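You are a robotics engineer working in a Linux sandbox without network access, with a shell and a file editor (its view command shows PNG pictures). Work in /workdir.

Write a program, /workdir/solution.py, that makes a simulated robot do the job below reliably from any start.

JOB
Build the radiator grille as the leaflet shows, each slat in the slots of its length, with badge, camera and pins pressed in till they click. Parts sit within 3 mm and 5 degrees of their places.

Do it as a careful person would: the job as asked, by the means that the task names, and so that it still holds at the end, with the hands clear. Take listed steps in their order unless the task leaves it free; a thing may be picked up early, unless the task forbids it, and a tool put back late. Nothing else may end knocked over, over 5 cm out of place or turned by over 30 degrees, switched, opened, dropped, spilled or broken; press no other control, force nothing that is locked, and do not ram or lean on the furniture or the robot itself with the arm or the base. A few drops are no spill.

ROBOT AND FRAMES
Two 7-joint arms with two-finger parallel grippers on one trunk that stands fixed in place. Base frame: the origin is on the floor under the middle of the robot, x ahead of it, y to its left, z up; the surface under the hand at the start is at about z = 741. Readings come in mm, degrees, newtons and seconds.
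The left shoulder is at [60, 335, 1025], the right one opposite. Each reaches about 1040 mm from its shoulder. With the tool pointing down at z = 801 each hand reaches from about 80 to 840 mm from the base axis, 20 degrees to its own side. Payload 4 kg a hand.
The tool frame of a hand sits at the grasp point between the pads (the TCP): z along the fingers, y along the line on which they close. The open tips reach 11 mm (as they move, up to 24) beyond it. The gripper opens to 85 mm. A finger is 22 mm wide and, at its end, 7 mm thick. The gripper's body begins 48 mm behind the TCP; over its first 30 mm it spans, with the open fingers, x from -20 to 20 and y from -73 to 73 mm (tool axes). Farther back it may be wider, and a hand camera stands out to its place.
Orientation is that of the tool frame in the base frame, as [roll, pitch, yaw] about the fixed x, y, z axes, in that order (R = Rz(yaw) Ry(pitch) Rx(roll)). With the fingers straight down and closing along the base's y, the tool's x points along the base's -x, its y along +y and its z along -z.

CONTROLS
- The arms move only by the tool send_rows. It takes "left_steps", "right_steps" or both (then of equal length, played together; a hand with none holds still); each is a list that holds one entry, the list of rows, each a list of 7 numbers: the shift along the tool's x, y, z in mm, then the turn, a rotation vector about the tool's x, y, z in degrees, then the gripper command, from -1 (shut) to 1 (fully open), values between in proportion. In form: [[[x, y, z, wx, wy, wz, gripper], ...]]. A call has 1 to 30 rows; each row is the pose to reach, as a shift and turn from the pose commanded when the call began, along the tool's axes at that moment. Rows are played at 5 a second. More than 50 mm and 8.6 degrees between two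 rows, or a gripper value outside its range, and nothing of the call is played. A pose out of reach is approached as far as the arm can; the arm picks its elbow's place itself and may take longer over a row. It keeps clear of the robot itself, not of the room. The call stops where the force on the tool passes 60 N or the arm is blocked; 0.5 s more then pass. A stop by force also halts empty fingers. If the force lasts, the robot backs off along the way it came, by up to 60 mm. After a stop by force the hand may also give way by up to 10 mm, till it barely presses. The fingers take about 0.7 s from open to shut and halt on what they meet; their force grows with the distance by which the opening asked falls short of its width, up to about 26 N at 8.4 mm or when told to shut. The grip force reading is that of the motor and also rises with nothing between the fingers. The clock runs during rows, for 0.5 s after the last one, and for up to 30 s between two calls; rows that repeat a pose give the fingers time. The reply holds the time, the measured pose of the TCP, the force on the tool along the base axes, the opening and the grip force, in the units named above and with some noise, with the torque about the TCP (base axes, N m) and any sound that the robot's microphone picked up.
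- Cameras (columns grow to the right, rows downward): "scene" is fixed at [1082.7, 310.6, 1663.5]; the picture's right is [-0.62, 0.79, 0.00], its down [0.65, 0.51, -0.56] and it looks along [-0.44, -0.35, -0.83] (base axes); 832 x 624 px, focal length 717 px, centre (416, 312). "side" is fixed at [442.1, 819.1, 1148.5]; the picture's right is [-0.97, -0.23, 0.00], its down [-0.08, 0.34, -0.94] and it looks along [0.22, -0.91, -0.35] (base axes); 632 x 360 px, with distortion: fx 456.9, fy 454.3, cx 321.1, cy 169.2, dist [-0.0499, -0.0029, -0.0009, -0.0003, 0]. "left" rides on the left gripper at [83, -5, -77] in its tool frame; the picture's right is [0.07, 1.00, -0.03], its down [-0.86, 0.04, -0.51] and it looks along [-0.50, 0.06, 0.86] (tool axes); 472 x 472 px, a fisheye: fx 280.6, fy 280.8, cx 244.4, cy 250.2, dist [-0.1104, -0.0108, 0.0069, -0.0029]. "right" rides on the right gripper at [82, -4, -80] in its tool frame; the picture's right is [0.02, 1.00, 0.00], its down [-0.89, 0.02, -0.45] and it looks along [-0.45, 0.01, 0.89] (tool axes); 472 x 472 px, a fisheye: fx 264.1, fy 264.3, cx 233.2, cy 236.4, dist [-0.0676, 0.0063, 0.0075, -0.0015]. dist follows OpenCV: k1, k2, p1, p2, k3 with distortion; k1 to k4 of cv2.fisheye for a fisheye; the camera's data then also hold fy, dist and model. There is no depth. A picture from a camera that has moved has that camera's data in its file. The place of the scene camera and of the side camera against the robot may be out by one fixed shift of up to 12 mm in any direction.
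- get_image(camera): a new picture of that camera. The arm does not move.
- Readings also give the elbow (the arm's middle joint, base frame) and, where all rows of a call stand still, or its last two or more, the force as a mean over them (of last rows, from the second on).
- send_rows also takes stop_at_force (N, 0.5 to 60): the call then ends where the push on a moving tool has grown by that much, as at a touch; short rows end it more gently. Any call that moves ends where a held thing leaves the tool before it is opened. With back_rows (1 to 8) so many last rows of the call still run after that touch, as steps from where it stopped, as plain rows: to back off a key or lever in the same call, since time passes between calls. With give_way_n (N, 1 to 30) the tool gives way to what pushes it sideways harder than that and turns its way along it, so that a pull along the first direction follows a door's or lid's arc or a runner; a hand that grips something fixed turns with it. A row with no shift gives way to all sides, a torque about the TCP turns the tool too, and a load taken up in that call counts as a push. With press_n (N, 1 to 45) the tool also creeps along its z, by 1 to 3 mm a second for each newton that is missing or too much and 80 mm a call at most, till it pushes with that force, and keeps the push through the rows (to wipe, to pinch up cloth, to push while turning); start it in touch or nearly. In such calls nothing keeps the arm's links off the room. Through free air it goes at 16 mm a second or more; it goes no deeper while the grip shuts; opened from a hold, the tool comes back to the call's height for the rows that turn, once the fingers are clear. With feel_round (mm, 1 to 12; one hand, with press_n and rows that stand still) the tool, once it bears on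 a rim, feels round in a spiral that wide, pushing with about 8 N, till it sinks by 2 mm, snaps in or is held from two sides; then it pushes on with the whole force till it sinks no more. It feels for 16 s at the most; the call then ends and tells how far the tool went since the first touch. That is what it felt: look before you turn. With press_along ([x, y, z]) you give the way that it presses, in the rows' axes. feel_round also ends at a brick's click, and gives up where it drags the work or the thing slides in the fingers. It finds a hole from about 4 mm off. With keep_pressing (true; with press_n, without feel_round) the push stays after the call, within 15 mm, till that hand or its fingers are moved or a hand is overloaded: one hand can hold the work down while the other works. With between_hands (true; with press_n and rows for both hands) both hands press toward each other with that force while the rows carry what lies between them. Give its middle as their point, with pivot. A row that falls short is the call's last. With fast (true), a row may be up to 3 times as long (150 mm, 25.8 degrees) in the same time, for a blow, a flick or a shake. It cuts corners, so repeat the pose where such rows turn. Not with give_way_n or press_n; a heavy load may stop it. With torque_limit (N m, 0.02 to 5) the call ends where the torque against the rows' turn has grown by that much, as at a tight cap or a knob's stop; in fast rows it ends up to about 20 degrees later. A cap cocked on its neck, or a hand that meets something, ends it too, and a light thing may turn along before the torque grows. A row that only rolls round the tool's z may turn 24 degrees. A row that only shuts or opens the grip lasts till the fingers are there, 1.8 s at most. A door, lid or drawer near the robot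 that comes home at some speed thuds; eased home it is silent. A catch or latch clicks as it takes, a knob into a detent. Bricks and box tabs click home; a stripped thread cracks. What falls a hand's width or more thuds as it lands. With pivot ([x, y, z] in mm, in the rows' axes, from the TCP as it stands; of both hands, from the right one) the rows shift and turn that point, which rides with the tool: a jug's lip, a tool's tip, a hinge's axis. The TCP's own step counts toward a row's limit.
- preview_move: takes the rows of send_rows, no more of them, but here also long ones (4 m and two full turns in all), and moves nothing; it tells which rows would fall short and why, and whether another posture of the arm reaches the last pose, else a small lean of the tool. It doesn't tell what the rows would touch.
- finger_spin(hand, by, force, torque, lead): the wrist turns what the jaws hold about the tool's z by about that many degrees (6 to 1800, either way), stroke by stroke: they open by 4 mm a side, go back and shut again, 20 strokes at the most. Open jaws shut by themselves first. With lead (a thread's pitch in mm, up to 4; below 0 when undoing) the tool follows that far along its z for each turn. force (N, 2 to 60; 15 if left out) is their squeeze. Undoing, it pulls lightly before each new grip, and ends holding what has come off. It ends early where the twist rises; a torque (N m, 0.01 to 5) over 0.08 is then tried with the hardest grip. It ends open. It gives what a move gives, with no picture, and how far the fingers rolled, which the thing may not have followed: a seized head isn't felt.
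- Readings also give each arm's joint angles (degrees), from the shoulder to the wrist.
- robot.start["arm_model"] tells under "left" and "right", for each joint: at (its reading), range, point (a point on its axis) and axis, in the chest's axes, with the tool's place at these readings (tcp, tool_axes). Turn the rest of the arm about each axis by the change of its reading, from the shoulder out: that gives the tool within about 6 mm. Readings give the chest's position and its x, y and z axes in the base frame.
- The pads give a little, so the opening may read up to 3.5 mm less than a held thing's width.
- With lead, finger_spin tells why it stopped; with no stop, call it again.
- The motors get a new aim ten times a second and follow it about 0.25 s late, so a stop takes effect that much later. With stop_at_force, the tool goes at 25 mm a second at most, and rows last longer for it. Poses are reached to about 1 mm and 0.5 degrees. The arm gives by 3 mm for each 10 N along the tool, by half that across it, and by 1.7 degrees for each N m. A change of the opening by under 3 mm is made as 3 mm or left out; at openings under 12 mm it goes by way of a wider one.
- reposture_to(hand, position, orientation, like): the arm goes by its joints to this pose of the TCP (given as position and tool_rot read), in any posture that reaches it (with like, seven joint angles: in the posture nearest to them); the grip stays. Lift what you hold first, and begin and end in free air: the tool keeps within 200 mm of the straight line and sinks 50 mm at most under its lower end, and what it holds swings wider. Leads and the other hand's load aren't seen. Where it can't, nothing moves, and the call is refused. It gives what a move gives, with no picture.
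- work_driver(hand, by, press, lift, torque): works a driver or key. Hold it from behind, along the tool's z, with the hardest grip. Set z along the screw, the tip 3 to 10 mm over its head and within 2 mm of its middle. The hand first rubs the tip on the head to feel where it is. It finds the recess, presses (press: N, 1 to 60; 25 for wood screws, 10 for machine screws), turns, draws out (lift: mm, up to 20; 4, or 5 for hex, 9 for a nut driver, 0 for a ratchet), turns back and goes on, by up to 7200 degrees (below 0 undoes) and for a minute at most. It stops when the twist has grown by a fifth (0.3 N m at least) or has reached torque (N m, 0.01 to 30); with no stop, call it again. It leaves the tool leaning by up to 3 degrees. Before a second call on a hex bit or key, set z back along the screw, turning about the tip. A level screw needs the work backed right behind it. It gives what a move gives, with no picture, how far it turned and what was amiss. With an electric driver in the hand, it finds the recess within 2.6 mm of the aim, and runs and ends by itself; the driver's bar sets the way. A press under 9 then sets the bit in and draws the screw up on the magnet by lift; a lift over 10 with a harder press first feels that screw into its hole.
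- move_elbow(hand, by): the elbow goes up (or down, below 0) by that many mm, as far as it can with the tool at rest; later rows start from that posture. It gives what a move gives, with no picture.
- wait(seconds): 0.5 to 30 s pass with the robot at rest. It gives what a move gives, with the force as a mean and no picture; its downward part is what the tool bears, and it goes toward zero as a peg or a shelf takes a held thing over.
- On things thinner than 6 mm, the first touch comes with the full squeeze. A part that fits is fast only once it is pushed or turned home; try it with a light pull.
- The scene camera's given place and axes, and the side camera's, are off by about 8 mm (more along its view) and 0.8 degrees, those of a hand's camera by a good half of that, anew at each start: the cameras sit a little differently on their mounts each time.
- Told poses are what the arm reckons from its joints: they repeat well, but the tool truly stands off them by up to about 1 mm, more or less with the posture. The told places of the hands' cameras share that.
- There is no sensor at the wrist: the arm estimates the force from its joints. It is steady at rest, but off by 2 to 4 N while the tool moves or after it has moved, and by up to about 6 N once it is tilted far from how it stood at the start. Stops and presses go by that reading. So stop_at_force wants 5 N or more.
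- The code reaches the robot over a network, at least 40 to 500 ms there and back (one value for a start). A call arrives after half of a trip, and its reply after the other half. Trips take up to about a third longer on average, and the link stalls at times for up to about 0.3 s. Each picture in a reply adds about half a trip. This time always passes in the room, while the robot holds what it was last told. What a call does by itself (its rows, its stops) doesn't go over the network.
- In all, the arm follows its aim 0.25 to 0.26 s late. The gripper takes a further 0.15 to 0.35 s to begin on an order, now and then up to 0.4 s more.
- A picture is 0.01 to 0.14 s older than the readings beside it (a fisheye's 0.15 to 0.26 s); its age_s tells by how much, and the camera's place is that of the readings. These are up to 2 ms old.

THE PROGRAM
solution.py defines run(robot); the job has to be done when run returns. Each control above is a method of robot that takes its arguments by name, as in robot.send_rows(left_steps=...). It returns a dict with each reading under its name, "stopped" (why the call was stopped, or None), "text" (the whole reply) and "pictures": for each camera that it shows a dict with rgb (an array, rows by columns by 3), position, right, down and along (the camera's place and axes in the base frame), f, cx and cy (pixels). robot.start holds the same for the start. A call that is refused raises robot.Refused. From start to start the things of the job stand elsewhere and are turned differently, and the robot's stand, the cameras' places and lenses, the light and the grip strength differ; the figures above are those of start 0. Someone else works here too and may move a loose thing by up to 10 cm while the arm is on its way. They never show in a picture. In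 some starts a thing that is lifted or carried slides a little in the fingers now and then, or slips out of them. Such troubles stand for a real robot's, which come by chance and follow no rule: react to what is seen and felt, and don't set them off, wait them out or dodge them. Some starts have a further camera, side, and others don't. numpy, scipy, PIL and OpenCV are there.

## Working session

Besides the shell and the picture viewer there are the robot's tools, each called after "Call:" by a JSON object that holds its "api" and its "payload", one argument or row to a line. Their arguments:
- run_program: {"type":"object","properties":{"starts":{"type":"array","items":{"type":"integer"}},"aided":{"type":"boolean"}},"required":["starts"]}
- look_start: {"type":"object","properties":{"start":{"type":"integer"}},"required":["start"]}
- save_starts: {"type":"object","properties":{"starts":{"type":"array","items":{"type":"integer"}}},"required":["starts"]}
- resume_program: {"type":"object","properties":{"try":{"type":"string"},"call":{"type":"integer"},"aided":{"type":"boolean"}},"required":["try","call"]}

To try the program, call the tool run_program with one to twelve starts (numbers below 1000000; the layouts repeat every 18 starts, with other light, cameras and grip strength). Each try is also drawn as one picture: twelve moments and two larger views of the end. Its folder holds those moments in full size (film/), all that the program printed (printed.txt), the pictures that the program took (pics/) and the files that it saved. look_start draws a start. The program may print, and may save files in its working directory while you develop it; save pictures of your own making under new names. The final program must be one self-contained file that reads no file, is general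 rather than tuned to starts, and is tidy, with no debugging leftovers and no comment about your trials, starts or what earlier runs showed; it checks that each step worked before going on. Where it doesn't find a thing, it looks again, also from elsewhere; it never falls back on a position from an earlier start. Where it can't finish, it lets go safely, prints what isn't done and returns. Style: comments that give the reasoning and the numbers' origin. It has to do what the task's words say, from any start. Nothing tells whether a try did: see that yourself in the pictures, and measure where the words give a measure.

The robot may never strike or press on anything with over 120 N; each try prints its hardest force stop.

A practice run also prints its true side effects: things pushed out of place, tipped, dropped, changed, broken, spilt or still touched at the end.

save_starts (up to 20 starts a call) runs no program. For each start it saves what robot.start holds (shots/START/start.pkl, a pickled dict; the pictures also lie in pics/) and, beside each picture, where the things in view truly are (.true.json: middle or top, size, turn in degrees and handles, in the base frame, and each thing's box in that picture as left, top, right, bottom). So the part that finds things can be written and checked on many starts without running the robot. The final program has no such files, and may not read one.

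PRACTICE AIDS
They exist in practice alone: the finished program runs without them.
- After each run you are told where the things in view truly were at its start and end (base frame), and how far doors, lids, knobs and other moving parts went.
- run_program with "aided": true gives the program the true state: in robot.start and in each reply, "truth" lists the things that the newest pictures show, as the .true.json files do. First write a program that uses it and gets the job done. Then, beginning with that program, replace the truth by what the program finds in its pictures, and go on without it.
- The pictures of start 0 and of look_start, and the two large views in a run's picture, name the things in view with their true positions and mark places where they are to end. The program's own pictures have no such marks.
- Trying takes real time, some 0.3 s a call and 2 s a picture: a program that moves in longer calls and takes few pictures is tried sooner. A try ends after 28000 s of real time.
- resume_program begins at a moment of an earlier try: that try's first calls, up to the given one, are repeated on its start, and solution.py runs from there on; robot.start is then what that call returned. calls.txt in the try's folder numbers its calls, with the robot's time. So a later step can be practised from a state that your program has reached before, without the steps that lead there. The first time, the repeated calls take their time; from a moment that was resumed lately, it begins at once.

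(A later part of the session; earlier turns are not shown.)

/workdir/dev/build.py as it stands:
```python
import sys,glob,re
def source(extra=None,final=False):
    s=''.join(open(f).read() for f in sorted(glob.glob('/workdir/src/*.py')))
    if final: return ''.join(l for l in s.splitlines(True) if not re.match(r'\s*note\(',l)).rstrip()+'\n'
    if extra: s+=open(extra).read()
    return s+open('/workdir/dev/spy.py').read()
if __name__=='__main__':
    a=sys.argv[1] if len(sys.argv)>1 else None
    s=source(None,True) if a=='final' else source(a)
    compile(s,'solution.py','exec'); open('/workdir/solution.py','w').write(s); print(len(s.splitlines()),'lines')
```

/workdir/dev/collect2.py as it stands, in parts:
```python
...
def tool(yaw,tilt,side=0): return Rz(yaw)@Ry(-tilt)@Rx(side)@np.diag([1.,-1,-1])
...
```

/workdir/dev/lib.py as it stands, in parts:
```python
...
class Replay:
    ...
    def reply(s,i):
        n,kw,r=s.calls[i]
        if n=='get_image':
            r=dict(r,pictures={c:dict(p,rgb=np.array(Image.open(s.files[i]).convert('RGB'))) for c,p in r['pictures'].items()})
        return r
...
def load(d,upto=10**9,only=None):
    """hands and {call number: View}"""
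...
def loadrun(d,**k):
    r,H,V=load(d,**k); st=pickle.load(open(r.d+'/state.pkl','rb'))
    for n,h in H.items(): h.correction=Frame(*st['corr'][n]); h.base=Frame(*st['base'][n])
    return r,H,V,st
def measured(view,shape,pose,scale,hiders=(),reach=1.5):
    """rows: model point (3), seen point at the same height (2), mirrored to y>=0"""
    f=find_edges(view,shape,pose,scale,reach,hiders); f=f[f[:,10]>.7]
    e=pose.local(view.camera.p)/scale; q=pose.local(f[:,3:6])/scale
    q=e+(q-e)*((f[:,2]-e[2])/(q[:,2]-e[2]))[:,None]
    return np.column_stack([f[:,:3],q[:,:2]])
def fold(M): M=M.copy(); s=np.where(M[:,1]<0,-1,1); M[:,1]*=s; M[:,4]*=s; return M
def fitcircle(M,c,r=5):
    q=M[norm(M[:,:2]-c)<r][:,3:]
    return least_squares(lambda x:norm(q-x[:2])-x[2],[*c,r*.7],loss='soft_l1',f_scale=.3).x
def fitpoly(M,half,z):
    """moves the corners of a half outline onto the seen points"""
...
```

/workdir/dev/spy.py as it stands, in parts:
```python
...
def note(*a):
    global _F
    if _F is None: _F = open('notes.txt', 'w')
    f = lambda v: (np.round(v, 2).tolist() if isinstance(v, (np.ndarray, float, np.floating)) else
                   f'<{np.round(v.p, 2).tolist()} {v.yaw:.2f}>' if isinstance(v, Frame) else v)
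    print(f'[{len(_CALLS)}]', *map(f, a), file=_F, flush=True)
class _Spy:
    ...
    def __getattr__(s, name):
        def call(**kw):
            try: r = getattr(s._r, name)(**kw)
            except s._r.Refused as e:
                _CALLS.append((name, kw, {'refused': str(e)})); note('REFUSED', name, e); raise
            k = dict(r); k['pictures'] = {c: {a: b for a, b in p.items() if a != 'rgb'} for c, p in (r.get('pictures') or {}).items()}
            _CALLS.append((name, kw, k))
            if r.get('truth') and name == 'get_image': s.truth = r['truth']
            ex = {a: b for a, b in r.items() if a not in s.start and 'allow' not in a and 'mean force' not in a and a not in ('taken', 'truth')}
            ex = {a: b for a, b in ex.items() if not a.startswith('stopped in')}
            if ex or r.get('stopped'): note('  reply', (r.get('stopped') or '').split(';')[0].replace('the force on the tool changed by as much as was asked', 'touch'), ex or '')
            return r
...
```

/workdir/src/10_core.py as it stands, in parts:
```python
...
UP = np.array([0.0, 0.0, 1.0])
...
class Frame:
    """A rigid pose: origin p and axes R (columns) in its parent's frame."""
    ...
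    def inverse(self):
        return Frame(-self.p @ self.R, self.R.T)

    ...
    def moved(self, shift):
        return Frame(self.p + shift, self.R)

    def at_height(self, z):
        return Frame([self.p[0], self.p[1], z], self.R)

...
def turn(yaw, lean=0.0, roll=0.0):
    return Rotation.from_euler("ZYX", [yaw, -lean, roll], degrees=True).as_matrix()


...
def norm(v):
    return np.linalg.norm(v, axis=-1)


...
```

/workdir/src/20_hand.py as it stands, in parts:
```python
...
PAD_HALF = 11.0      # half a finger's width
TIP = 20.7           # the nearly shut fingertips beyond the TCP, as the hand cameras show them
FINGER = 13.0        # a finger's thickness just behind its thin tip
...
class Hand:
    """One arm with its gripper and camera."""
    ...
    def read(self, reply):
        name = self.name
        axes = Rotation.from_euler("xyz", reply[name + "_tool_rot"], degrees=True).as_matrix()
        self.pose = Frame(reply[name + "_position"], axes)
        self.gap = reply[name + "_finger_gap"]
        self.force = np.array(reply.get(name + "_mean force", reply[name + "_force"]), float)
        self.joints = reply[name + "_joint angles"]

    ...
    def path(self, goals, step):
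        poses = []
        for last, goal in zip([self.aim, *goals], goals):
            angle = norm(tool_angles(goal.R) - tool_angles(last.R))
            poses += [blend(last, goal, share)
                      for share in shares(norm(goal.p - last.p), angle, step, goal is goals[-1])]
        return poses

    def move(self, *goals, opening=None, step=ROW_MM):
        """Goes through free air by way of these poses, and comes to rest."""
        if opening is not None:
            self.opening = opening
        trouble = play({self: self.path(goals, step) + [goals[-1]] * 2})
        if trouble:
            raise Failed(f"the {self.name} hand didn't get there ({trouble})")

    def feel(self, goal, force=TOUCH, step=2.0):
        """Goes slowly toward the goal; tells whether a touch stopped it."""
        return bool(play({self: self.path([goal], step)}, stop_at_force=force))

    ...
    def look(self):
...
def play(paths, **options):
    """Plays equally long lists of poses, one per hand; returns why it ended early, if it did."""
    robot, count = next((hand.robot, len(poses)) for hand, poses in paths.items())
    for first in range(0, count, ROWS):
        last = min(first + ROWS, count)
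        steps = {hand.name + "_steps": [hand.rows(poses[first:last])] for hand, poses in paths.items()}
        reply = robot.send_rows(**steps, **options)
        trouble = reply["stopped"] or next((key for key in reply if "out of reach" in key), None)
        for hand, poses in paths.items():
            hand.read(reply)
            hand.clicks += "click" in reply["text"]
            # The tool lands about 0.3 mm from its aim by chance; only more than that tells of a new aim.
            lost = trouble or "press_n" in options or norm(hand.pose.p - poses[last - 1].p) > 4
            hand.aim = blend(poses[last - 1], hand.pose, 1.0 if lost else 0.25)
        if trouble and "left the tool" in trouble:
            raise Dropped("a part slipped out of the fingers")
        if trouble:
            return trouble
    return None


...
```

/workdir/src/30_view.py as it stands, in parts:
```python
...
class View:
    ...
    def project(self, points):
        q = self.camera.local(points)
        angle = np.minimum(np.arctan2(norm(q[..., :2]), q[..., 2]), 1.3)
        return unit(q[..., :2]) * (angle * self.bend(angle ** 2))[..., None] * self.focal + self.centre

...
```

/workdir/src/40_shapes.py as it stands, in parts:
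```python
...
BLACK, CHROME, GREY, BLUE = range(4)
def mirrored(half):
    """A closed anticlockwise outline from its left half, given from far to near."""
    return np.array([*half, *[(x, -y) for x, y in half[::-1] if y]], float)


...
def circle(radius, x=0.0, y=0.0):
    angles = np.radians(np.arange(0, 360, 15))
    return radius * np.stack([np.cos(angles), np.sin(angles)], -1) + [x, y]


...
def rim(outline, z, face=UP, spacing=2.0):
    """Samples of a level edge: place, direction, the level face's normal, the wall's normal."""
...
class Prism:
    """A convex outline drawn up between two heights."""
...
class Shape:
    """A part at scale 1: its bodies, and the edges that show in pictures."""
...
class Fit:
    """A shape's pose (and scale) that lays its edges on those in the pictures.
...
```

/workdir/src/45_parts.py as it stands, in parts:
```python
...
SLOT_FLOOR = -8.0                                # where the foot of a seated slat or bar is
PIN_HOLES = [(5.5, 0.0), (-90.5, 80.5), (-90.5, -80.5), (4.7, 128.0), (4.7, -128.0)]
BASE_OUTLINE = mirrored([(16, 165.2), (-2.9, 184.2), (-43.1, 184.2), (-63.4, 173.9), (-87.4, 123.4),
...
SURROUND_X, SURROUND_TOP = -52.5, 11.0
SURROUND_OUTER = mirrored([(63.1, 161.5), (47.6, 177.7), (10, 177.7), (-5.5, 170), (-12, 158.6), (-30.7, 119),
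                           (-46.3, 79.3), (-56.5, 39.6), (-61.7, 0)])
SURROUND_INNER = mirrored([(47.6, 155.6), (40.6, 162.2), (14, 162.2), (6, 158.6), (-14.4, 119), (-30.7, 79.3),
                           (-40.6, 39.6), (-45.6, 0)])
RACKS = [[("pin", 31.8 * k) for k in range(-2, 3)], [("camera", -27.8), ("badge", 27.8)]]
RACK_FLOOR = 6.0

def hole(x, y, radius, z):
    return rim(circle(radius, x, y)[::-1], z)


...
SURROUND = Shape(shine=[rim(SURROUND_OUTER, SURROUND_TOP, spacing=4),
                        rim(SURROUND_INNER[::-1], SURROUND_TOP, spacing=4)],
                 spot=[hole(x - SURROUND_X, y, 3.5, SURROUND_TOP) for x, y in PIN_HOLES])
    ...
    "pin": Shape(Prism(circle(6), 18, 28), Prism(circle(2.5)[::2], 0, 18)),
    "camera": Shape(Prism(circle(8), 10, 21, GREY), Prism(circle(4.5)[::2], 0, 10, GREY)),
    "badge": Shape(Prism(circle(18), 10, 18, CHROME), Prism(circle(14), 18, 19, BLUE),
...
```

View /workdir/runs/010_start4/film.png

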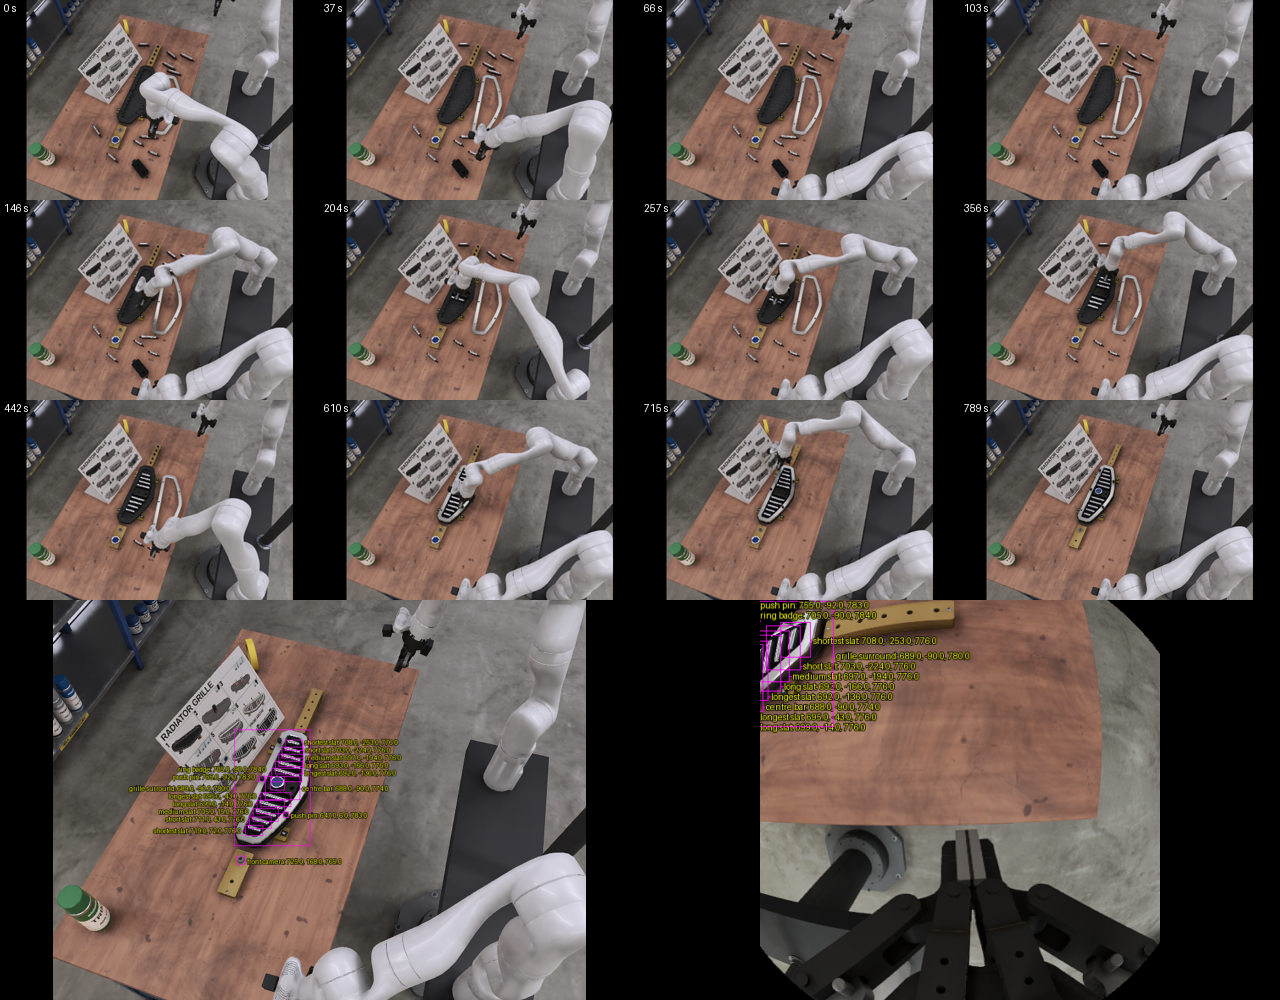

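```bash
cd /workdir && sed -i "s/if not a.startswith('stopped in')}/if not a.startswith('stopped in') and a != 'stops so far'}/" dev/spy.py && sed -n '/SUR/,$p' runs/010_start9/notes.txt | grep -v "reply  {'stops so far': [0-9]}" | grep -vE "down False|HELD|grip" | cut -c1-200; python - <<'E'
import pickle
s,c=pickle.load(open('runs/010_start4/log.pkl','rb'))
print(c[300][2]['text']); print(c[326][2]['text'][-200:])
for i in (-1,-3):
  T=c[i][2].get('truth')
  if T:
    T=T['things'] if isinstance(T,dict) else T
    for t in T: print({k:v for k,v in t.items() if k!='box' and 'pix' not in k})
    break
E
```

```text
[255] SUR <[502.81, 5.31, 739.97] 18.62> 0.73 ('grille surround', [503.0, 5.0, 745.0], -71.0, 0, [740.0, 751.0])
[258] SUR <[502.46, 4.66, 739.97] 18.50> 0.72 ('grille surround', [503.0, 5.0, 745.0], -71.0, 0, [740.0, 751.0])
[267] HOVER <[-0.79, 0.74, -0.19] -0.07> 0.61 [-0.93, -3.68, 0.97] ('grille surround', [679.0, -13.0, 788.0], -87.0, 0, [782.0, 794.0])
[268] HOVER <[0.32, 0.17, 0.66] 0.08> 0.65 [0.38, 3.42, -0.41] ('grille surround', [679.0, -13.0, 788.0], -87.0, 0, [782.0, 794.0])
[269] INSERT [([0.7, -0.9, 3.9], [-1.54, -4.47, 6.65]), ([0.6, 0.1, 4.1], [-2.84, 1.49, 6.45])]
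[276] DONE <[0.48, -0.05, 0.0] 0.17> 0.77 <[679.53, -13.07, 763.31] 3.08> ('centre bar', [680.0, -13.0, 764.0], -87.0, 0, [755.0, 773.0])
[278] DONE <[0.6, -1.64, 0.0] 0.17> 0.64 <[678.43, -13.34, 762.55] 3.05> ('centre bar', [680.0, -13.0, 764.0], -87.0, 0, [755.0, 773.0])
[282] PART pin right 15 <[718.7, -265.73, 746.05] 2.94> <[718.95, -264.51, 746.05] 2.94> 0.92 ('push pin', [719.0, -264.0, 759.0], -87.0, 0, [745.0, 773.0])
[289] HOVER <[0.11, 0.04, -0.04] 0.09> 0.21 held <[0.3, -0.14, -0.15] -0.00> 0.48 [697.29, -9.75, 789.58] ('push pin', [697.0, -10.0, 802.0], -87.0, 1, [788.0, 816.0])
[289] HOST <[-0.2, -1.52, -0.0] 0.18> 0.64
[292]   reply stopped in row 16 (right hand): touch 
[292] INSERT True [0.23, 1.22, 8.39] [1.67, 2.12, 2.17] 0
[298]   reply stopped in row 16 (right hand): touch 
[298] TOUCH True [0.54, -0.1, 9.5] [-0.41, -0.65, 1.95] 0
[299]   reply  {'heard': 'snap'}
[299] PRESS [2.44, 0.2, 4.3] [-8.43, -4.88, 29.67] 0
[303] DONE <[736.96, -11.74, 755.46] 3.23> ('push pin', [737.0, -10.0, 771.0], -87.0, 1, [757.0, 786.0])
[306] PART pin right 15 <[720.35, -297.86, 746.05] 2.94> <[720.61, -297.21, 746.05] 2.94> 0.92 ('push pin', [721.0, -297.0, 759.0], -87.0, 0, [745.0, 773.0])
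[313] HOVER <[0.25, -0.83, -0.12] -0.04> 0.42 held <[-0.32, -0.15, 0.09] 0.00> 0.86 [595.72, 66.53, 788.51] ('push pin', [595.0, 67.0, 801.0], -87.0, 1, [787.0, 815.0])
[313] HOST <[0.2, 0.41, 0.0] -0.17> 0.54
[316]   reply stopped in row 16 (right hand): touch 
[316] INSERT True [0.36, -0.48, 8.19] [0.68, -0.45, 1.23] 0
[322]   reply stopped in row 15 (right hand): touch 
[322] TOUCH True [0.07, 0.54, 9.0] [-0.37, -0.47, 1.5] 0
[323]   reply  {'heard': 'snap'}
[323] PRESS [1.87, 1.74, 4.5] [-9.95, -7.16, 30.81] 0
[327] DONE <[635.84, 66.45, 755.46] 2.88> ('push pin', [636.0, 66.0, 771.0], -87.0, 1, [757.0, 786.0])
[330] PART pin right 15 <[722.0, -330.0, 746.05] 2.94> <[722.2, -329.69, 746.05] 2.94> 0.92 ('shortest slat', [709.0, -154.0, 766.0], 93.0, 0, [755.0, 778.0])
[337] HOVER <[0.21, 0.35, -0.11] 0.07> 0.52 held <[0.51, -0.16, -0.23] 0.01> 0.85 [604.57, -96.57, 788.68] ('long slat', [690.0, -79.0, 766.0], 93.0, 0, [755.0, 778.0])
[337] HOST <[0.47, -1.4, 0.0] 0.09> 0.56
[340]   reply stopped in row 16 (right hand): touch 
[340] INSERT True [-0.38, 1.14, 8.49] [-1.86, 0.72, 2.07] 0
[346]   reply stopped in row 14 (right hand): touch 
[346] TOUCH True [0.53, -0.07, 9.8] [0.65, 0.4, 2.61] 0
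[347] PRESS [2.43, 0.03, 8.4] [-11.19, -5.05, 32.93] 0
[349]   reply  {'heard': 'snap'}
[351] DONE <[644.87, -98.17, 755.46] 3.14> ('long slat', [690.0, -79.0, 766.0], 93.0, 0, [755.0, 778.0])
[354] PART pin right 20 <[723.65, -362.14, 746.05] 2.94> <[724.01, -362.78, 746.05] 2.94> 0.92 ('shortest slat', [709.0, -154.0, 766.0], 93.0, 0, [755.0, 778.0])
[361] HOVER <[-0.18, -1.14, -0.0] 0.06> 0.84 held <[0.04, -0.09, 0.05] -0.00> 0.28 [689.75, 119.36, 788.94] ('shortest slat', [693.0, 129.0, 766.0], 93.0, 0, [755.0, 778.0])
[361] HOST <[0.46, -0.04, 0.0] -0.20> 0.62
[364] INSERT False [0.24, -0.4, 8.92] [-5.68, -4.01, 12.57] 0
[370]   reply stopped in row 16 (right hand): touch 
[370] TOUCH True [0.42, 0.73, 10.11] [-0.2, -1.32, 1.12] 0
[371]   reply stopped in row 10 (right hand): the arm was blocked {'stops so far': 1}
[371] PRESS [3.52, 1.23, 9.61] [-11.31, -7.68, 28.32] 0
[375] DONE <[729.84, 119.17, 755.46] 2.85> ('shortest slat', [693.0, 129.0, 766.0], 93.0, 0, [755.0, 778.0])
[378] PART pin right 15 <[725.3, -394.27, 746.05] 2.94> <[725.84, -395.24, 746.05] 2.94> 0.92 ('shortest slat', [709.0, -154.0, 766.0], 93.0, 0, [755.0, 778.0])
[385] HOVER <[-0.42, 0.17, 0.01] -0.04> 0.62 held <[0.55, 0.22, -0.26] -0.01> 0.46 [704.17, -139.93, 789.48] ('short slat', [702.0, -129.0, 766.0], -87.0, 0, [755.0, 778.0])
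[385] HOST <[0.31, -0.75, 0.0] 0.09> 0.6
[388]   reply stopped in row 16 (right hand): touch {'stops so far': 1}
[388] INSERT True [-0.22, 0.81, 8.89] [-2.96, 2.64, 3.68] 0
[394]   reply stopped in row 16 (right hand): touch {'stops so far': 1}
[394] TOUCH True [0.89, -0.1, 10.0] [-0.48, -0.89, 1.99] 0
[395] PRESS [3.19, 0.1, 8.5] [-11.66, -3.6, 31.12] 0
[397]   reply  {'heard': 'snap', 'stops so far': 1}
[399] DONE <[743.52, -140.44, 755.46] 3.13> ('shortest slat', [709.0, -154.0, 766.0], 93.0, 0, [755.0, 778.0])
[403] PART camera left 15 <[691.44, 251.91, 746.05] 2.94> <[688.96, 251.79, 746.05] 2.94> 0.21 ('front camera', [691.0, 251.0, 756.0], -87.0, 0, [745.0, 768.0])
[406] PART badge left 15 <[688.56, 308.09, 746.05] 2.94> <[688.89, 308.45, 746.05] 2.94> 0.54 ('ring badge', [688.0, 307.0, 755.0], -87.0, 0, [745.0, 764.0])
[413] HOVER <[-0.15, -0.4, -0.11] 0.00> 0.48 held <[1.37, -0.01, 0.15] 0.01> 0.7 [656.15, -12.16, 797.53] ('ring badge', [655.0, -12.0, 804.0], -87.0, 0, [795.0, 813.0])
[413] HOST <[0.21, -0.09, -0.0] -0.00> 0.76
[416] INSERT False [0.32, -0.22, 3.33] [-2.57, 0.97, 7.53] 0
[422]   reply stopped in row 17 (left hand): touch {'stops so far': 1}
[422] TOUCH True [-0.12, -0.06, 3.96] [1.48, -0.13, 0.97] 0
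[423]   reply  {'heard': 'snap', 'stops so far': 1}
[423] PRESS [-0.32, -0.16, 2.16] [-11.71, 7.27, 32.26] 0
[427] DONE <[696.12, -12.27, 763.82] 3.07> ('ring badge', [694.0, -12.0, 772.0], -87.0, 0, [763.0, 782.0])
[429] cpu 23.58
time_s: 571.8
left_position: [439.1, 500.3, 961.6]
left_tool_rot: [-179.7, -14.9, -0.1]
left_force: [0.1, -0.3, -0.5]
left_mean force: [0.13, -0.38, -0.48]
left_wrist_torque: [0.09, 0.01, -0.24]
left_finger_gap: 26.9
left_gripper_force: 0.1
left_joint angles: [-30.4, 11.7, -1.1, 112.5, -9.9, 43.1, 35.9]
left_elbow: [131.1, 378.0, 1437.0]
right_position: [762.3, -93.0, 825.0]
right_tool_rot: [-179.3, -16.0, -2.2]
right_force: [-14.1, -8.0, 44.7]
right_mean force: [-7.69, -5.19, 29.52]
right_wrist_torque: [0.2, 0.56, 0.04]
right_finger_gap: 0.0
right_gripper_force: 17.9
right_joint angles: [23.3, 60.7, 6.9, 49.6, -0.6, 54.9, -22.6]
right_elbow: [400.0, -189.1, 1229.9]
right joints allow a turn about the tool's z of: [170.0, -220.0]
chest position: [-1.3, 0.0, 1024.6]
chest axes: [[1.0, 0.0, 0.0014], [0.0, 1.0, 0.0], [-0.0014, 0.0, 1.0]]
heard: snap
-125.1, 1271.0]
right joints allow a turn about the tool's z of: [170.0, -240.0]
chest position: [-0.5, -0.0, 1024.8]
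chest axes: [[1.0, 0.0, 0.0003], [0.0, 1.0, 0.0], [-0.0003, 0.0, 1.0]]
heard: snap
{'name': 'longest slat', 'centre': [692.0, -136.0, 776.0], 'size': [12.0, 110.0, 27.0], 'yaw': -92.0, 'tilt': 0, 'foot_top_z': [763.0, 790.0]}
{'name': 'longest slat', 'centre': [695.0, -43.0, 776.0], 'size': [12.0, 110.0, 27.0], 'yaw': 88.0, 'tilt': 0, 'foot_top_z': [763.0, 790.0]}
{'name': 'long slat', 'centre': [699.0, -14.0, 776.0], 'size': [12.0, 102.0, 27.0], 'yaw': -92.0, 'tilt': 0, 'foot_top_z': [763.0, 790.0]}
{'name': 'long slat', 'centre': [693.0, -166.0, 776.0], 'size': [12.0, 102.0, 27.0], 'yaw': -92.0, 'tilt': 0, 'foot_top_z': [763.0, 790.0]}
{'name': 'medium slat', 'centre': [705.0, 15.0, 776.0], 'size': [12.0, 93.0, 27.0], 'yaw': 88.0, 'tilt': 0, 'foot_top_z': [763.0, 790.0]}
{'name': 'medium slat', 'centre': [697.0, -194.0, 776.0], 'size': [12.0, 93.0, 27.0], 'yaw': 88.0, 'tilt': 0, 'foot_top_z': [763.0, 790.0]}
{'name': 'short slat', 'centre': [711.0, 43.0, 776.0], 'size': [12.0, 82.0, 27.0], 'yaw': 88.0, 'tilt': 0, 'foot_top_z': [763.0, 790.0]}
{'name': 'short slat', 'centre': [703.0, -224.0, 776.0], 'size': [12.0, 82.0, 27.0], 'yaw': 88.0, 'tilt': 0, 'foot_top_z': [763.0, 790.0]}
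{'name': 'shortest slat', 'centre': [719.0, 72.0, 776.0], 'size': [12.0, 69.0, 27.0], 'yaw': 88.0, 'tilt': 0, 'foot_top_z': [763.0, 790.0]}
{'name': 'shortest slat', 'centre': [708.0, -253.0, 776.0], 'size': [12.0, 69.0, 27.0], 'yaw': -92.0, 'tilt': 0, 'foot_top_z': [763.0, 790.0]}
{'name': 'centre bar', 'centre': [688.0, -90.0, 774.0], 'size': [47.0, 118.0, 21.0], 'yaw': -92.0, 'tilt': 0, 'foot_top_z': [763.0, 785.0]}
{'name': 'grille surround', 'centre': [689.0, -90.0, 780.0], 'size': [417.0, 149.0, 13.0], 'yaw': -92.0, 'tilt': 0, 'foot_top_z': [774.0, 787.0]}
{'name': 'ring badge', 'centre': [705.0, -90.0, 784.0], 'size': [42.0, 42.0, 21.0], 'yaw': -92.0, 'tilt': 0, 'foot_top_z': [773.0, 794.0]}
{'name': 'front camera', 'centre': [725.0, 168.0, 765.0], 'size': [19.0, 19.0, 26.0], 'yaw': -92.0, 'tilt': 0, 'foot_top_z': [752.0, 778.0]}
{'name': 'push pin', 'centre': [755.0, -92.0, 783.0], 'size': [14.0, 14.0, 32.0], 'yaw': -92.0, 'tilt': 0, 'foot_top_z': [766.0, 799.0]}
{'name': 'push pin', 'centre': [647.0, 6.0, 783.0], 'size': [14.0, 14.0, 32.0], 'yaw': -90.0, 'tilt': 0, 'foot_top_z': [767.0, 799.0]}
```

```bash
cd /workdir && cat dev/mont.py
python - <<'E'
import sys; sys.path.insert(0,'dev')
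from lib import *
r,H,V,st=loadrun('010_start4')
print([k for k in V if k>250])
ims=[]
for k in (269,272,291,293,295,299,363,365,367,371,374,377):
    v=V[k]; im=(255*(v.rgb/255.)**.7).astype(np.uint8)
    im=cv2.resize(im[130:370,116:356],None,fx=1.6,fy=1.6,interpolation=cv2.INTER_CUBIC); cv2.putText(im,str(k),(5,20),0,.6,(255,255,0),2); ims.append(im)
Image.fromarray(np.vstack([np.hstack(ims[i:i+4]) for i in (0,4,8)])).save('/tmp/a.png')
E
```

```text
import sys
from PIL import Image, ImageDraw
def mont(files,out,cols=3,scale=1.0,crop=None):
    ims=[Image.open(f).convert('RGB') if isinstance(f,str) else Image.fromarray(f) for f in files]
    if crop: ims=[i.crop(crop) for i in ims]
    ims=[i.resize((int(i.width*scale),int(i.height*scale)),Image.LANCZOS) for i in ims]
    w=max(i.width for i in ims);h=max(i.height for i in ims)
    W=Image.new('RGB',(w*min(cols,len(ims)),h*((len(ims)+cols-1)//cols)))
    for k,i in enumerate(ims):
        if isinstance(files[k],str): ImageDraw.Draw(i).text((2,2),files[k].split('/')[-1],fill=(255,255,0))
        W.paste(i,((k%cols)*w,(k//cols)*h))
    W.save(out)
if __name__=='__main__':
    mont(sys.argv[4:],sys.argv[1],int(sys.argv[2]),float(sys.argv[3]))
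[254, 257, 260, 266, 267, 269, 270, 272, 273, 278, 280, 284, 289, 291, 293, 295, 299, 302, 305, 308, 313, 315, 317, 319, 323, 326, 329, 332, 337, 339, 341, 343, 347, 350, 353, 356, 361, 363, 365, 367, 371, 374, 377, 380, 385, 387, 389, 391, 395, 398, 401, 405, 408, 413, 415, 417, 419, 423, 426, 429]
```

View /tmp/a.png

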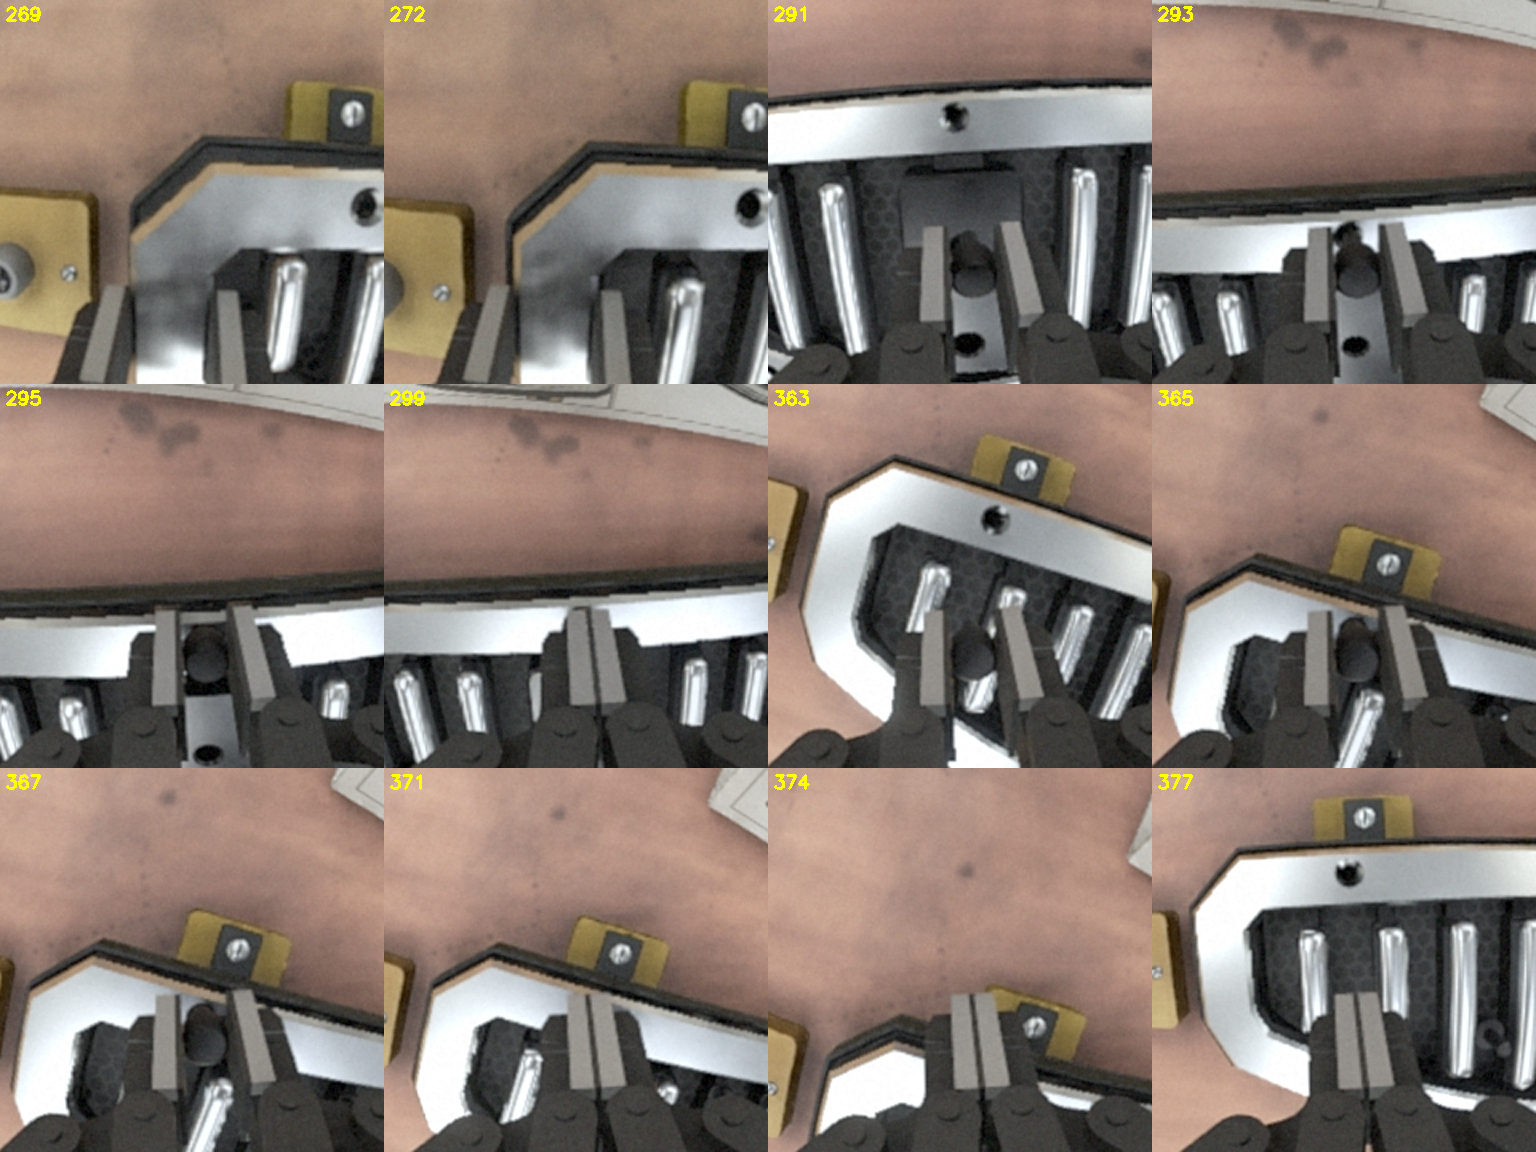

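```bash
cd /workdir && python - <<'E'
import sys; sys.path.insert(0,'dev')
from lib import *
ims=[]
def crop(v,p,k,h=45,z=4.2):
    u,w=np.rint(v.project(np.array(p,float))).astype(int); im=(255*(v.rgb/255.)**.7).astype(np.uint8)
    im=np.pad(im,((h,h),(h,h),(0,0)))[w:w+2*h,u:u+2*h]
    im=cv2.resize(im,(380,380),interpolation=cv2.INTER_CUBIC); cv2.putText(im,str(k),(5,20),0,.6,(255,255,0),2); ims.append(im)
r,H,V,st=loadrun('010_start4')
crop(V[405],[725,168,775],405,30); crop(V[408],[727,232,770],408); crop(V[413],V[413].tool([0,0,20]),413,70); crop(V[415],V[415].tool([15,0,20]),415,90)
crop(V[284],[707,-334,780],284,60); crop(V[289],V[289].tool([0,0,20]),289,45); crop(V[305],[755,-92,795],305,30); crop(V[429],[705,-90,795],429,70)
crop(V[272],[725,168,775],272,30)
r,H,V,st=loadrun('010_start9')
crop(V[403],[691,251,765],403,30); crop(V[351],[645,-98,780],351,30); crop(V[375],[730,119,780],375,30)
Image.fromarray(np.vstack([np.hstack(ims[i:i+4]) for i in (0,4,8)])).save('/tmp/a.png')
E
```

```text
(no output)
```

View /tmp/a.png

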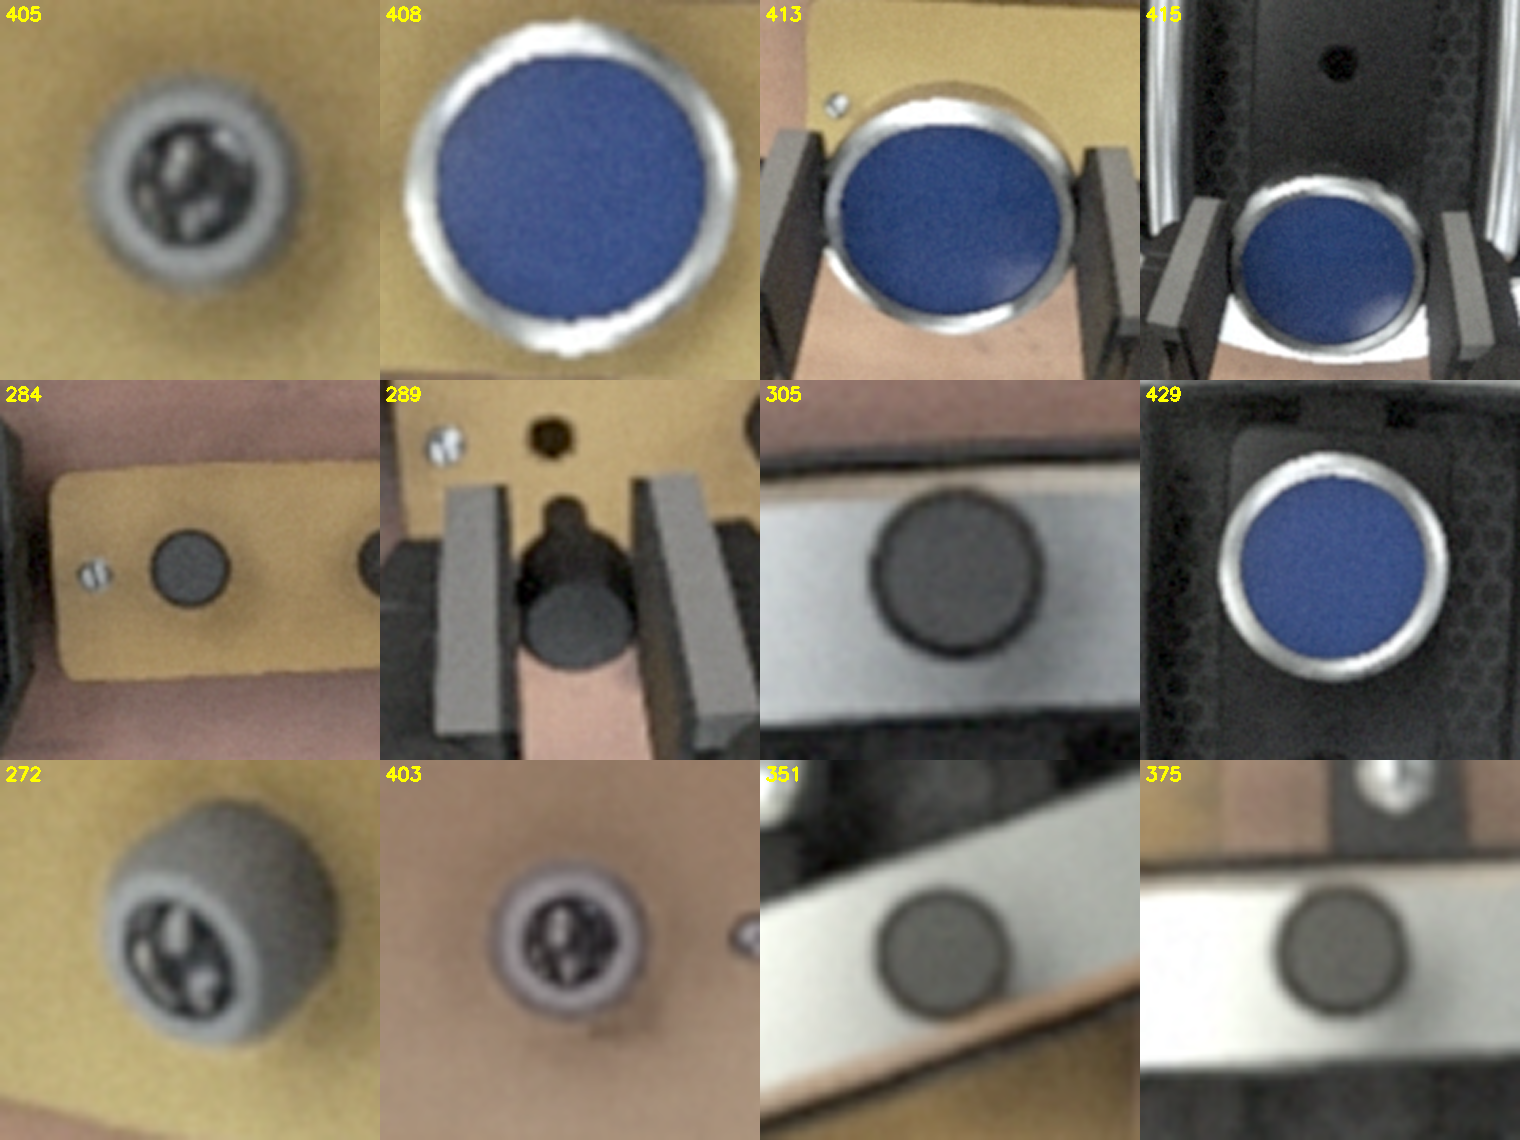

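```bash
cd /workdir && cat > dev/t_sur.py <<'E'
import sys; sys.path.insert(0,'dev')
from lib import *
import re
Ms=[];Mh=[]
for d in ('010_start4','010_start9','010_start14'):
    r,H,V,st=loadrun(d); S=st['S']; N=open(r.d+'/notes.txt').read(); N=N[N.index('SUR'):]
    first=int(re.search(r'\[(\d+)\] DONE',N).group(1))
    ks=[int(k) for k in re.findall(r'\[(\d+)\] (?:DONE|HOST)',N) if int(k)>=first]
    hs=[int(k) for k in re.findall(r'\[(\d+)\] (?:HOST)',N)]
    h=H['right']; vs=[V[k] for k in ks if V[k].hand is h]
    g=h.base*Frame(np.array([SURROUND_X,0,1.2])*S)
    f=Fit(vs,SURROUND,g,S,(2,2,0,0,0,1),(3,2,1.5)); print(d,S,(g.inverse()*f.pose).p/S,(g.inverse()*f.pose).yaw,f.score)
    f2=Fit(vs,SURROUND,g,S,(2,2,3,0,0,1,2),(3,2,1.5)); print('  free',(g.inverse()*f2.pose).p/S,f2.scale/S,f2.score)
    if d=='010_start14': continue
    for v in vs: Ms.append(measured(v,SURROUND,f.pose,S,reach=2.5))
    for k,(x,y) in zip(hs,PIN_HOLES):
        M=measured(V[k],Shape(spot=[hole(x-SURROUND_X,y,4,SURROUND_TOP)]),f.pose,S,reach=2); print('  hole',k,(x-SURROUND_X,y),fitcircle(M,(x-SURROUND_X,y),6),len(M))
M=fold(np.vstack(Ms))
print(fitpoly(M,SURROUND_OUTER[:9],SURROUND_TOP)); print(fitpoly(M,SURROUND_INNER[:8],SURROUND_TOP))
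im=np.full((700,1000,3),255,np.uint8)
for m in M:
    cv2.circle(im,(int(950-m[4]*5),int(350-m[3]*5)),1,(0,0,255),-1)
for m in M: im[int(350-m[0]*5),int(950-m[1]*5)]=(255,0,0)
Image.fromarray(im).save('/tmp/a.png')
E
python dev/t_sur.py
```

```text
010_start4 1.1586617035386153 [ 0.33 -0.08  0.  ] 0.1359747091691165 0.5313786945880565
  free [ 0.26 -0.06 -0.01] 1.002886532717998 0.555451985340508
  hole 291 (58.0, 0.0) [57.65 -0.39  3.89] 24
  hole 315 (-38.0, 80.5) [-38.28  80.83   4.36] 23
  hole 339 (-38.0, -80.5) [-37.68 -81.03   3.63] 24
  hole 363 (57.2, 128.0) [ 57.22 128.08   4.14] 24
  hole 387 (57.2, -128.0) [  57.22 -128.06    3.75] 24
010_start9 1.0127206600669647 [ 0.25 -0.36 -0.  ] -0.01052966827314377 0.5057031481643117
  free [ 0.22 -0.45 -0.32] 1.001733096407963 0.5045751775496886
  hole 289 (58.0, 0.0) [57.71 -0.14  4.25] 24
  hole 313 (-38.0, 80.5) [-38.75  80.55   4.24] 24
  hole 337 (-38.0, -80.5) [-38.47 -81.16   4.09] 24
  hole 361 (57.2, 128.0) [ 57.54 127.43   3.99] 24
  hole 385 (57.2, -128.0) [  57.32 -127.37    4.2 ] 23
010_start14 1.162532627776143 [ 0.41 -0.83 -0.  ] 0.11432638565065167 0.6293410665261269
  free [ 0.48 -0.95 -0.45] 0.9982700522120221 0.6219818465694861
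[[63.6, 162.3], [47.3, 178.5], [9.8, 178.6], [-6.6, 170.3], [-13.2, 157.9], [-30.0, 121.0], [-46.5, 77.6], [-56.2, 37.9], [-62.0, 0.0]]
[[47.2, 146.5], [42.1, 160.4], [13.6, 160.2], [4.0, 155.5], [-13.5, 119.1], [-28.6, 79.4], [-39.5, 38.8], [-46.1, 0.0]]
```

View /tmp/a.png

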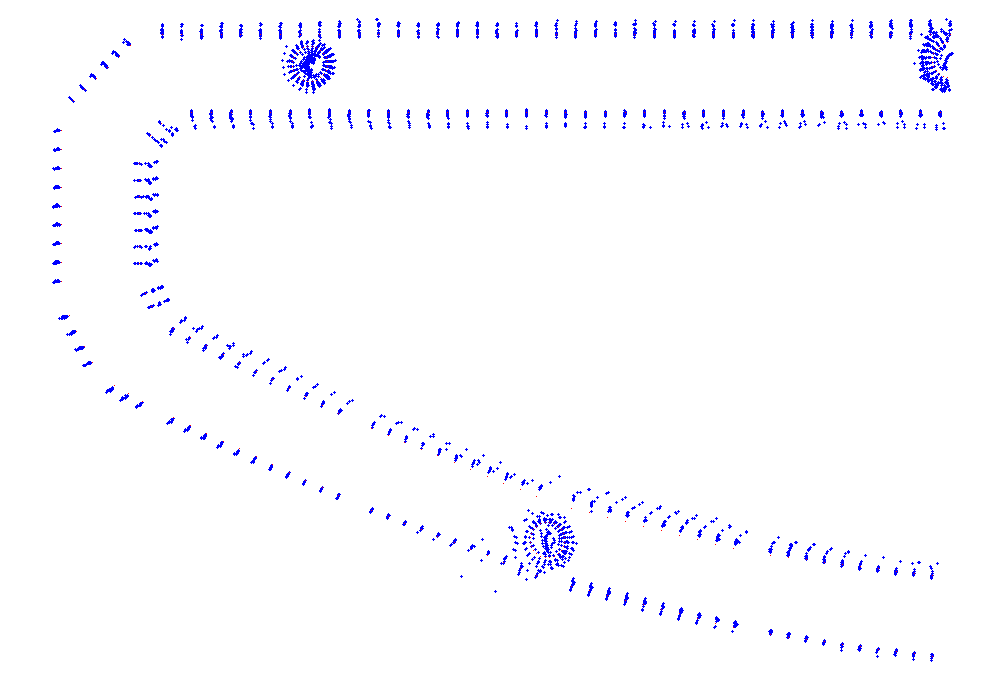

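```bash
cd /workdir && python - <<'E'
import re
p='src/45_parts.py'; s=open(p).read()
s=re.sub(r'SURROUND_X, SURROUND_TOP = .*?RACKS =','''SURROUND_X, SURROUND_FOOT, SURROUND_TOP = -52.3, 1.2, 11.0
SURROUND_OUTER = mirrored([(63.6, 162.3), (47.3, 178.5), (9.8, 178.5), (-6.6, 170.3), (-30, 121),
                           (-46.5, 77.6), (-56.2, 37.9), (-62, 0)])
SURROUND_INNER = mirrored([(47.3, 155), (41.5, 161), (13.6, 161), (4.5, 156), (-13.5, 119),
                           (-28.8, 79.4), (-39.7, 38.8), (-46, 0)])
RACKS =''',s,flags=re.S)
s=s.replace('RACK_FLOOR = 6.0','RACK_FLOOR = 5.0').replace('PIN_HOLES = [(5.5, 0.0), (-90.5, 80.5), (-90.5, -80.5), (4.7, 128.0), (4.7, -128.0)]','PIN_HOLES = [(5.2, 0.0), (-90.6, 80.8), (-90.6, -80.8), (5.2, 127.7), (5.2, -127.7)]')
s=s.replace('''"camera": Shape(Prism(circle(8), 10, 21, GREY), Prism(circle(4.5)[::2], 0, 10, GREY)),''','''"camera": Shape(Prism(circle(8), 10, 22, CHROME), Prism(circle(3)[::2], 0, 10, CHROME),
                    shine=[rim(circle(7.7), 21)], spot=[hole(0, 0, 5, 22)]),''')
open(p,'w').write(s)
p='src/20_hand.py'; s=open(p).read()
s=s.replace('TIP = 20.7           # the nearly shut fingertips beyond the TCP, as the hand cameras show them','TIP = 24.0           # the shut fingertips beyond the TCP').replace('"click" in reply["text"]','"snap" in reply.get("heard", "")')
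open(p,'w').write(s)
p='dev/build.py'; s=open(p).read()
s=s.replace("    if extra: s+=open(extra).read()\n","""    if extra:
        s+=open(extra).read()
        if len(sys.argv)>2:
            import pickle,base64
            d='/workdir/runs/'+sys.argv[2]; start=pickle.load(open(d+'/log.pkl','rb'))[0]
            s+='\\n_SAVED=%r\\n'%base64.b64encode(pickle.dumps((start['arm_model'],open(d+'/state.pkl','rb').read())))
            s+=open('/workdir/dev/resume.py').read()
""")
open(p,'w').write(s)
E
cat > dev/resume.py <<'E'
def saved(robot):
    import base64,pickle
    model,st=pickle.loads(base64.b64decode(_SAVED)); robot.start=dict(robot.start,arm_model=model); st=pickle.loads(st)
    H={n:Hand(robot,n) for n in('left','right')}
    for n,h in H.items(): h.correction=Frame(*st['corr'][n]); h.base=Frame(*st['base'][n])
    return H,st
def tr(robot,p):
    T=robot.truth or []
    if isinstance(T,dict): T=T['things']
    if T:
        t=min(T,key=lambda t:norm(np.array(t['centre'])-p)); return t['name'],t['centre'],t['yaw'],t['tilt'],t['foot_top_z']
E
cat > dev/e1.py <<'E'

def run(robot):
    H,st=saved(robot); S=st['S']; h=H['right']; h.opening=0
    # pin 2 held at hover (010_start4 call 315)
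    held=h.pose.inverse()*Frame([607.75,5.17,797.68-1.2],turn(-2))
    v=h.look(); sur=h.base*Frame(np.array([SURROUND_X,0,SURROUND_FOOT])*S)
    f=Fit([v],SURROUND,sur,S,(1,1,0,0,0,.4),(2,1,1)); x,y=PIN_HOLES[1]
    top=f.pose*Frame(np.array([x-SURROUND_X,y,SURROUND_TOP])*S)
    g=Fit([v],Shape(spot=[hole(0,0,4.1,0)]),top,S,(1,1),(1.5,1)); note(sur.inverse()*f.pose,f.score,top,g.pose,g.score)
    T=g.pose*held.inverse(); T=Frame(T.p,h.pose.R); T=T.moved(g.pose.p-(T*held).p)
    for d in [(0,0),(0,.7),(0,-.7),(0,1.4),(0,-1.4),(.7,0),(-.7,0),(1.4,0),(-1.4,0),(0,2.1),(0,-2.1),(2.1,0),(-2.1,0),(0,0)]:
        A=T.moved([*d,3]); h.move(A,step=8); e0=h.pose.p-A.p; f0=h.force
        s=h.feel(A.moved(-12*UP),8,1.0); e=h.pose.p-T.p; df=h.force-f0
        h.move(h.aim.at_height(A.p[2]),step=8); h.look()
        note(d,'err',e0,'stop',s,e,df,tr(robot,T.p))
E
python dev/build.py dev/e1.py 010_start4
```

```text
928 lines
```

Call:
{"api": "resume_program", "payload": {
  "try": "010_start4",
  "call": 315,
  "aided": true
}}

```text
start 4: the program ran to its end; ended at 684 s after 57 calls; force stops 0; side effects: grille pin1 is still touched; picture: runs/011_start4/film.png
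truly, at the start (base frame, mm): longest slat middle [492.0, -463.0, 759.0], turned -107.0 degrees; longest slat middle [562.0, 160.0, 759.0], turned 102.0 degrees; long slat middle [543.0, -313.0, 759.0], turned -94.0 degrees; long slat middle [589.0, -355.0, 759.0], turned -107.0 degrees; medium slat middle [854.0, 205.0, 759.0], turned 54.0 degrees; medium slat middle [597.0, -452.0, 759.0], turned 61.0 degrees; short slat middle [713.0, 324.0, 759.0], turned 69.0 degrees; short slat middle [808.0, -488.0, 759.0], turned 106.0 degrees; shortest slat middle [509.0, 241.0, 759.0], turned 84.0 degrees; shortest slat middle [606.0, 208.0, 759.0], turned -104.0 degrees; centre bar middle [552.0, 336.0, 757.0], turned -123.0 degrees; grille surround middle [508.0, -82.0, 752.0], turned -83.0 degrees; ring badge middle [727.0, 232.0, 763.0], turned -92.0 degrees; front camera middle [725.0, 168.0, 765.0], turned -92.0 degrees; push pin middle [707.0, -334.0, 768.0], turned -92.0 degrees; push pin middle [706.0, -371.0, 768.0], turned -92.0 degrees
truly, at the end (base frame, mm): longest slat middle [692.0, -136.0, 776.0], turned -92.0 degrees; longest slat middle [695.0, -43.0, 776.0], turned 88.0 degrees; long slat middle [699.0, -14.0, 776.0], turned -92.0 degrees; long slat middle [693.0, -166.0, 776.0], turned -92.0 degrees; medium slat middle [705.0, 15.0, 776.0], turned 88.0 degrees; medium slat middle [697.0, -194.0, 776.0], turned 88.0 degrees; short slat middle [711.0, 43.0, 776.0], turned 88.0 degrees; short slat middle [703.0, -224.0, 776.0], turned 88.0 degrees; shortest slat middle [719.0, 72.0, 776.0], turned 88.0 degrees; shortest slat middle [708.0, -253.0, 776.0], turned -92.0 degrees; centre bar middle [689.0, -90.0, 774.0], turned -92.0 degrees; grille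 surround middle [689.0, -90.0, 780.0], turned -92.0 degrees; ring badge middle [727.0, 232.0, 763.0], turned -92.0 degrees; front camera middle [725.0, 168.0, 765.0], turned -92.0 degrees; push pin middle [755.0, -92.0, 783.0], turned -92.0 degrees; push pin middle [647.0, 5.0, 804.0], turned -92.0 degrees
```

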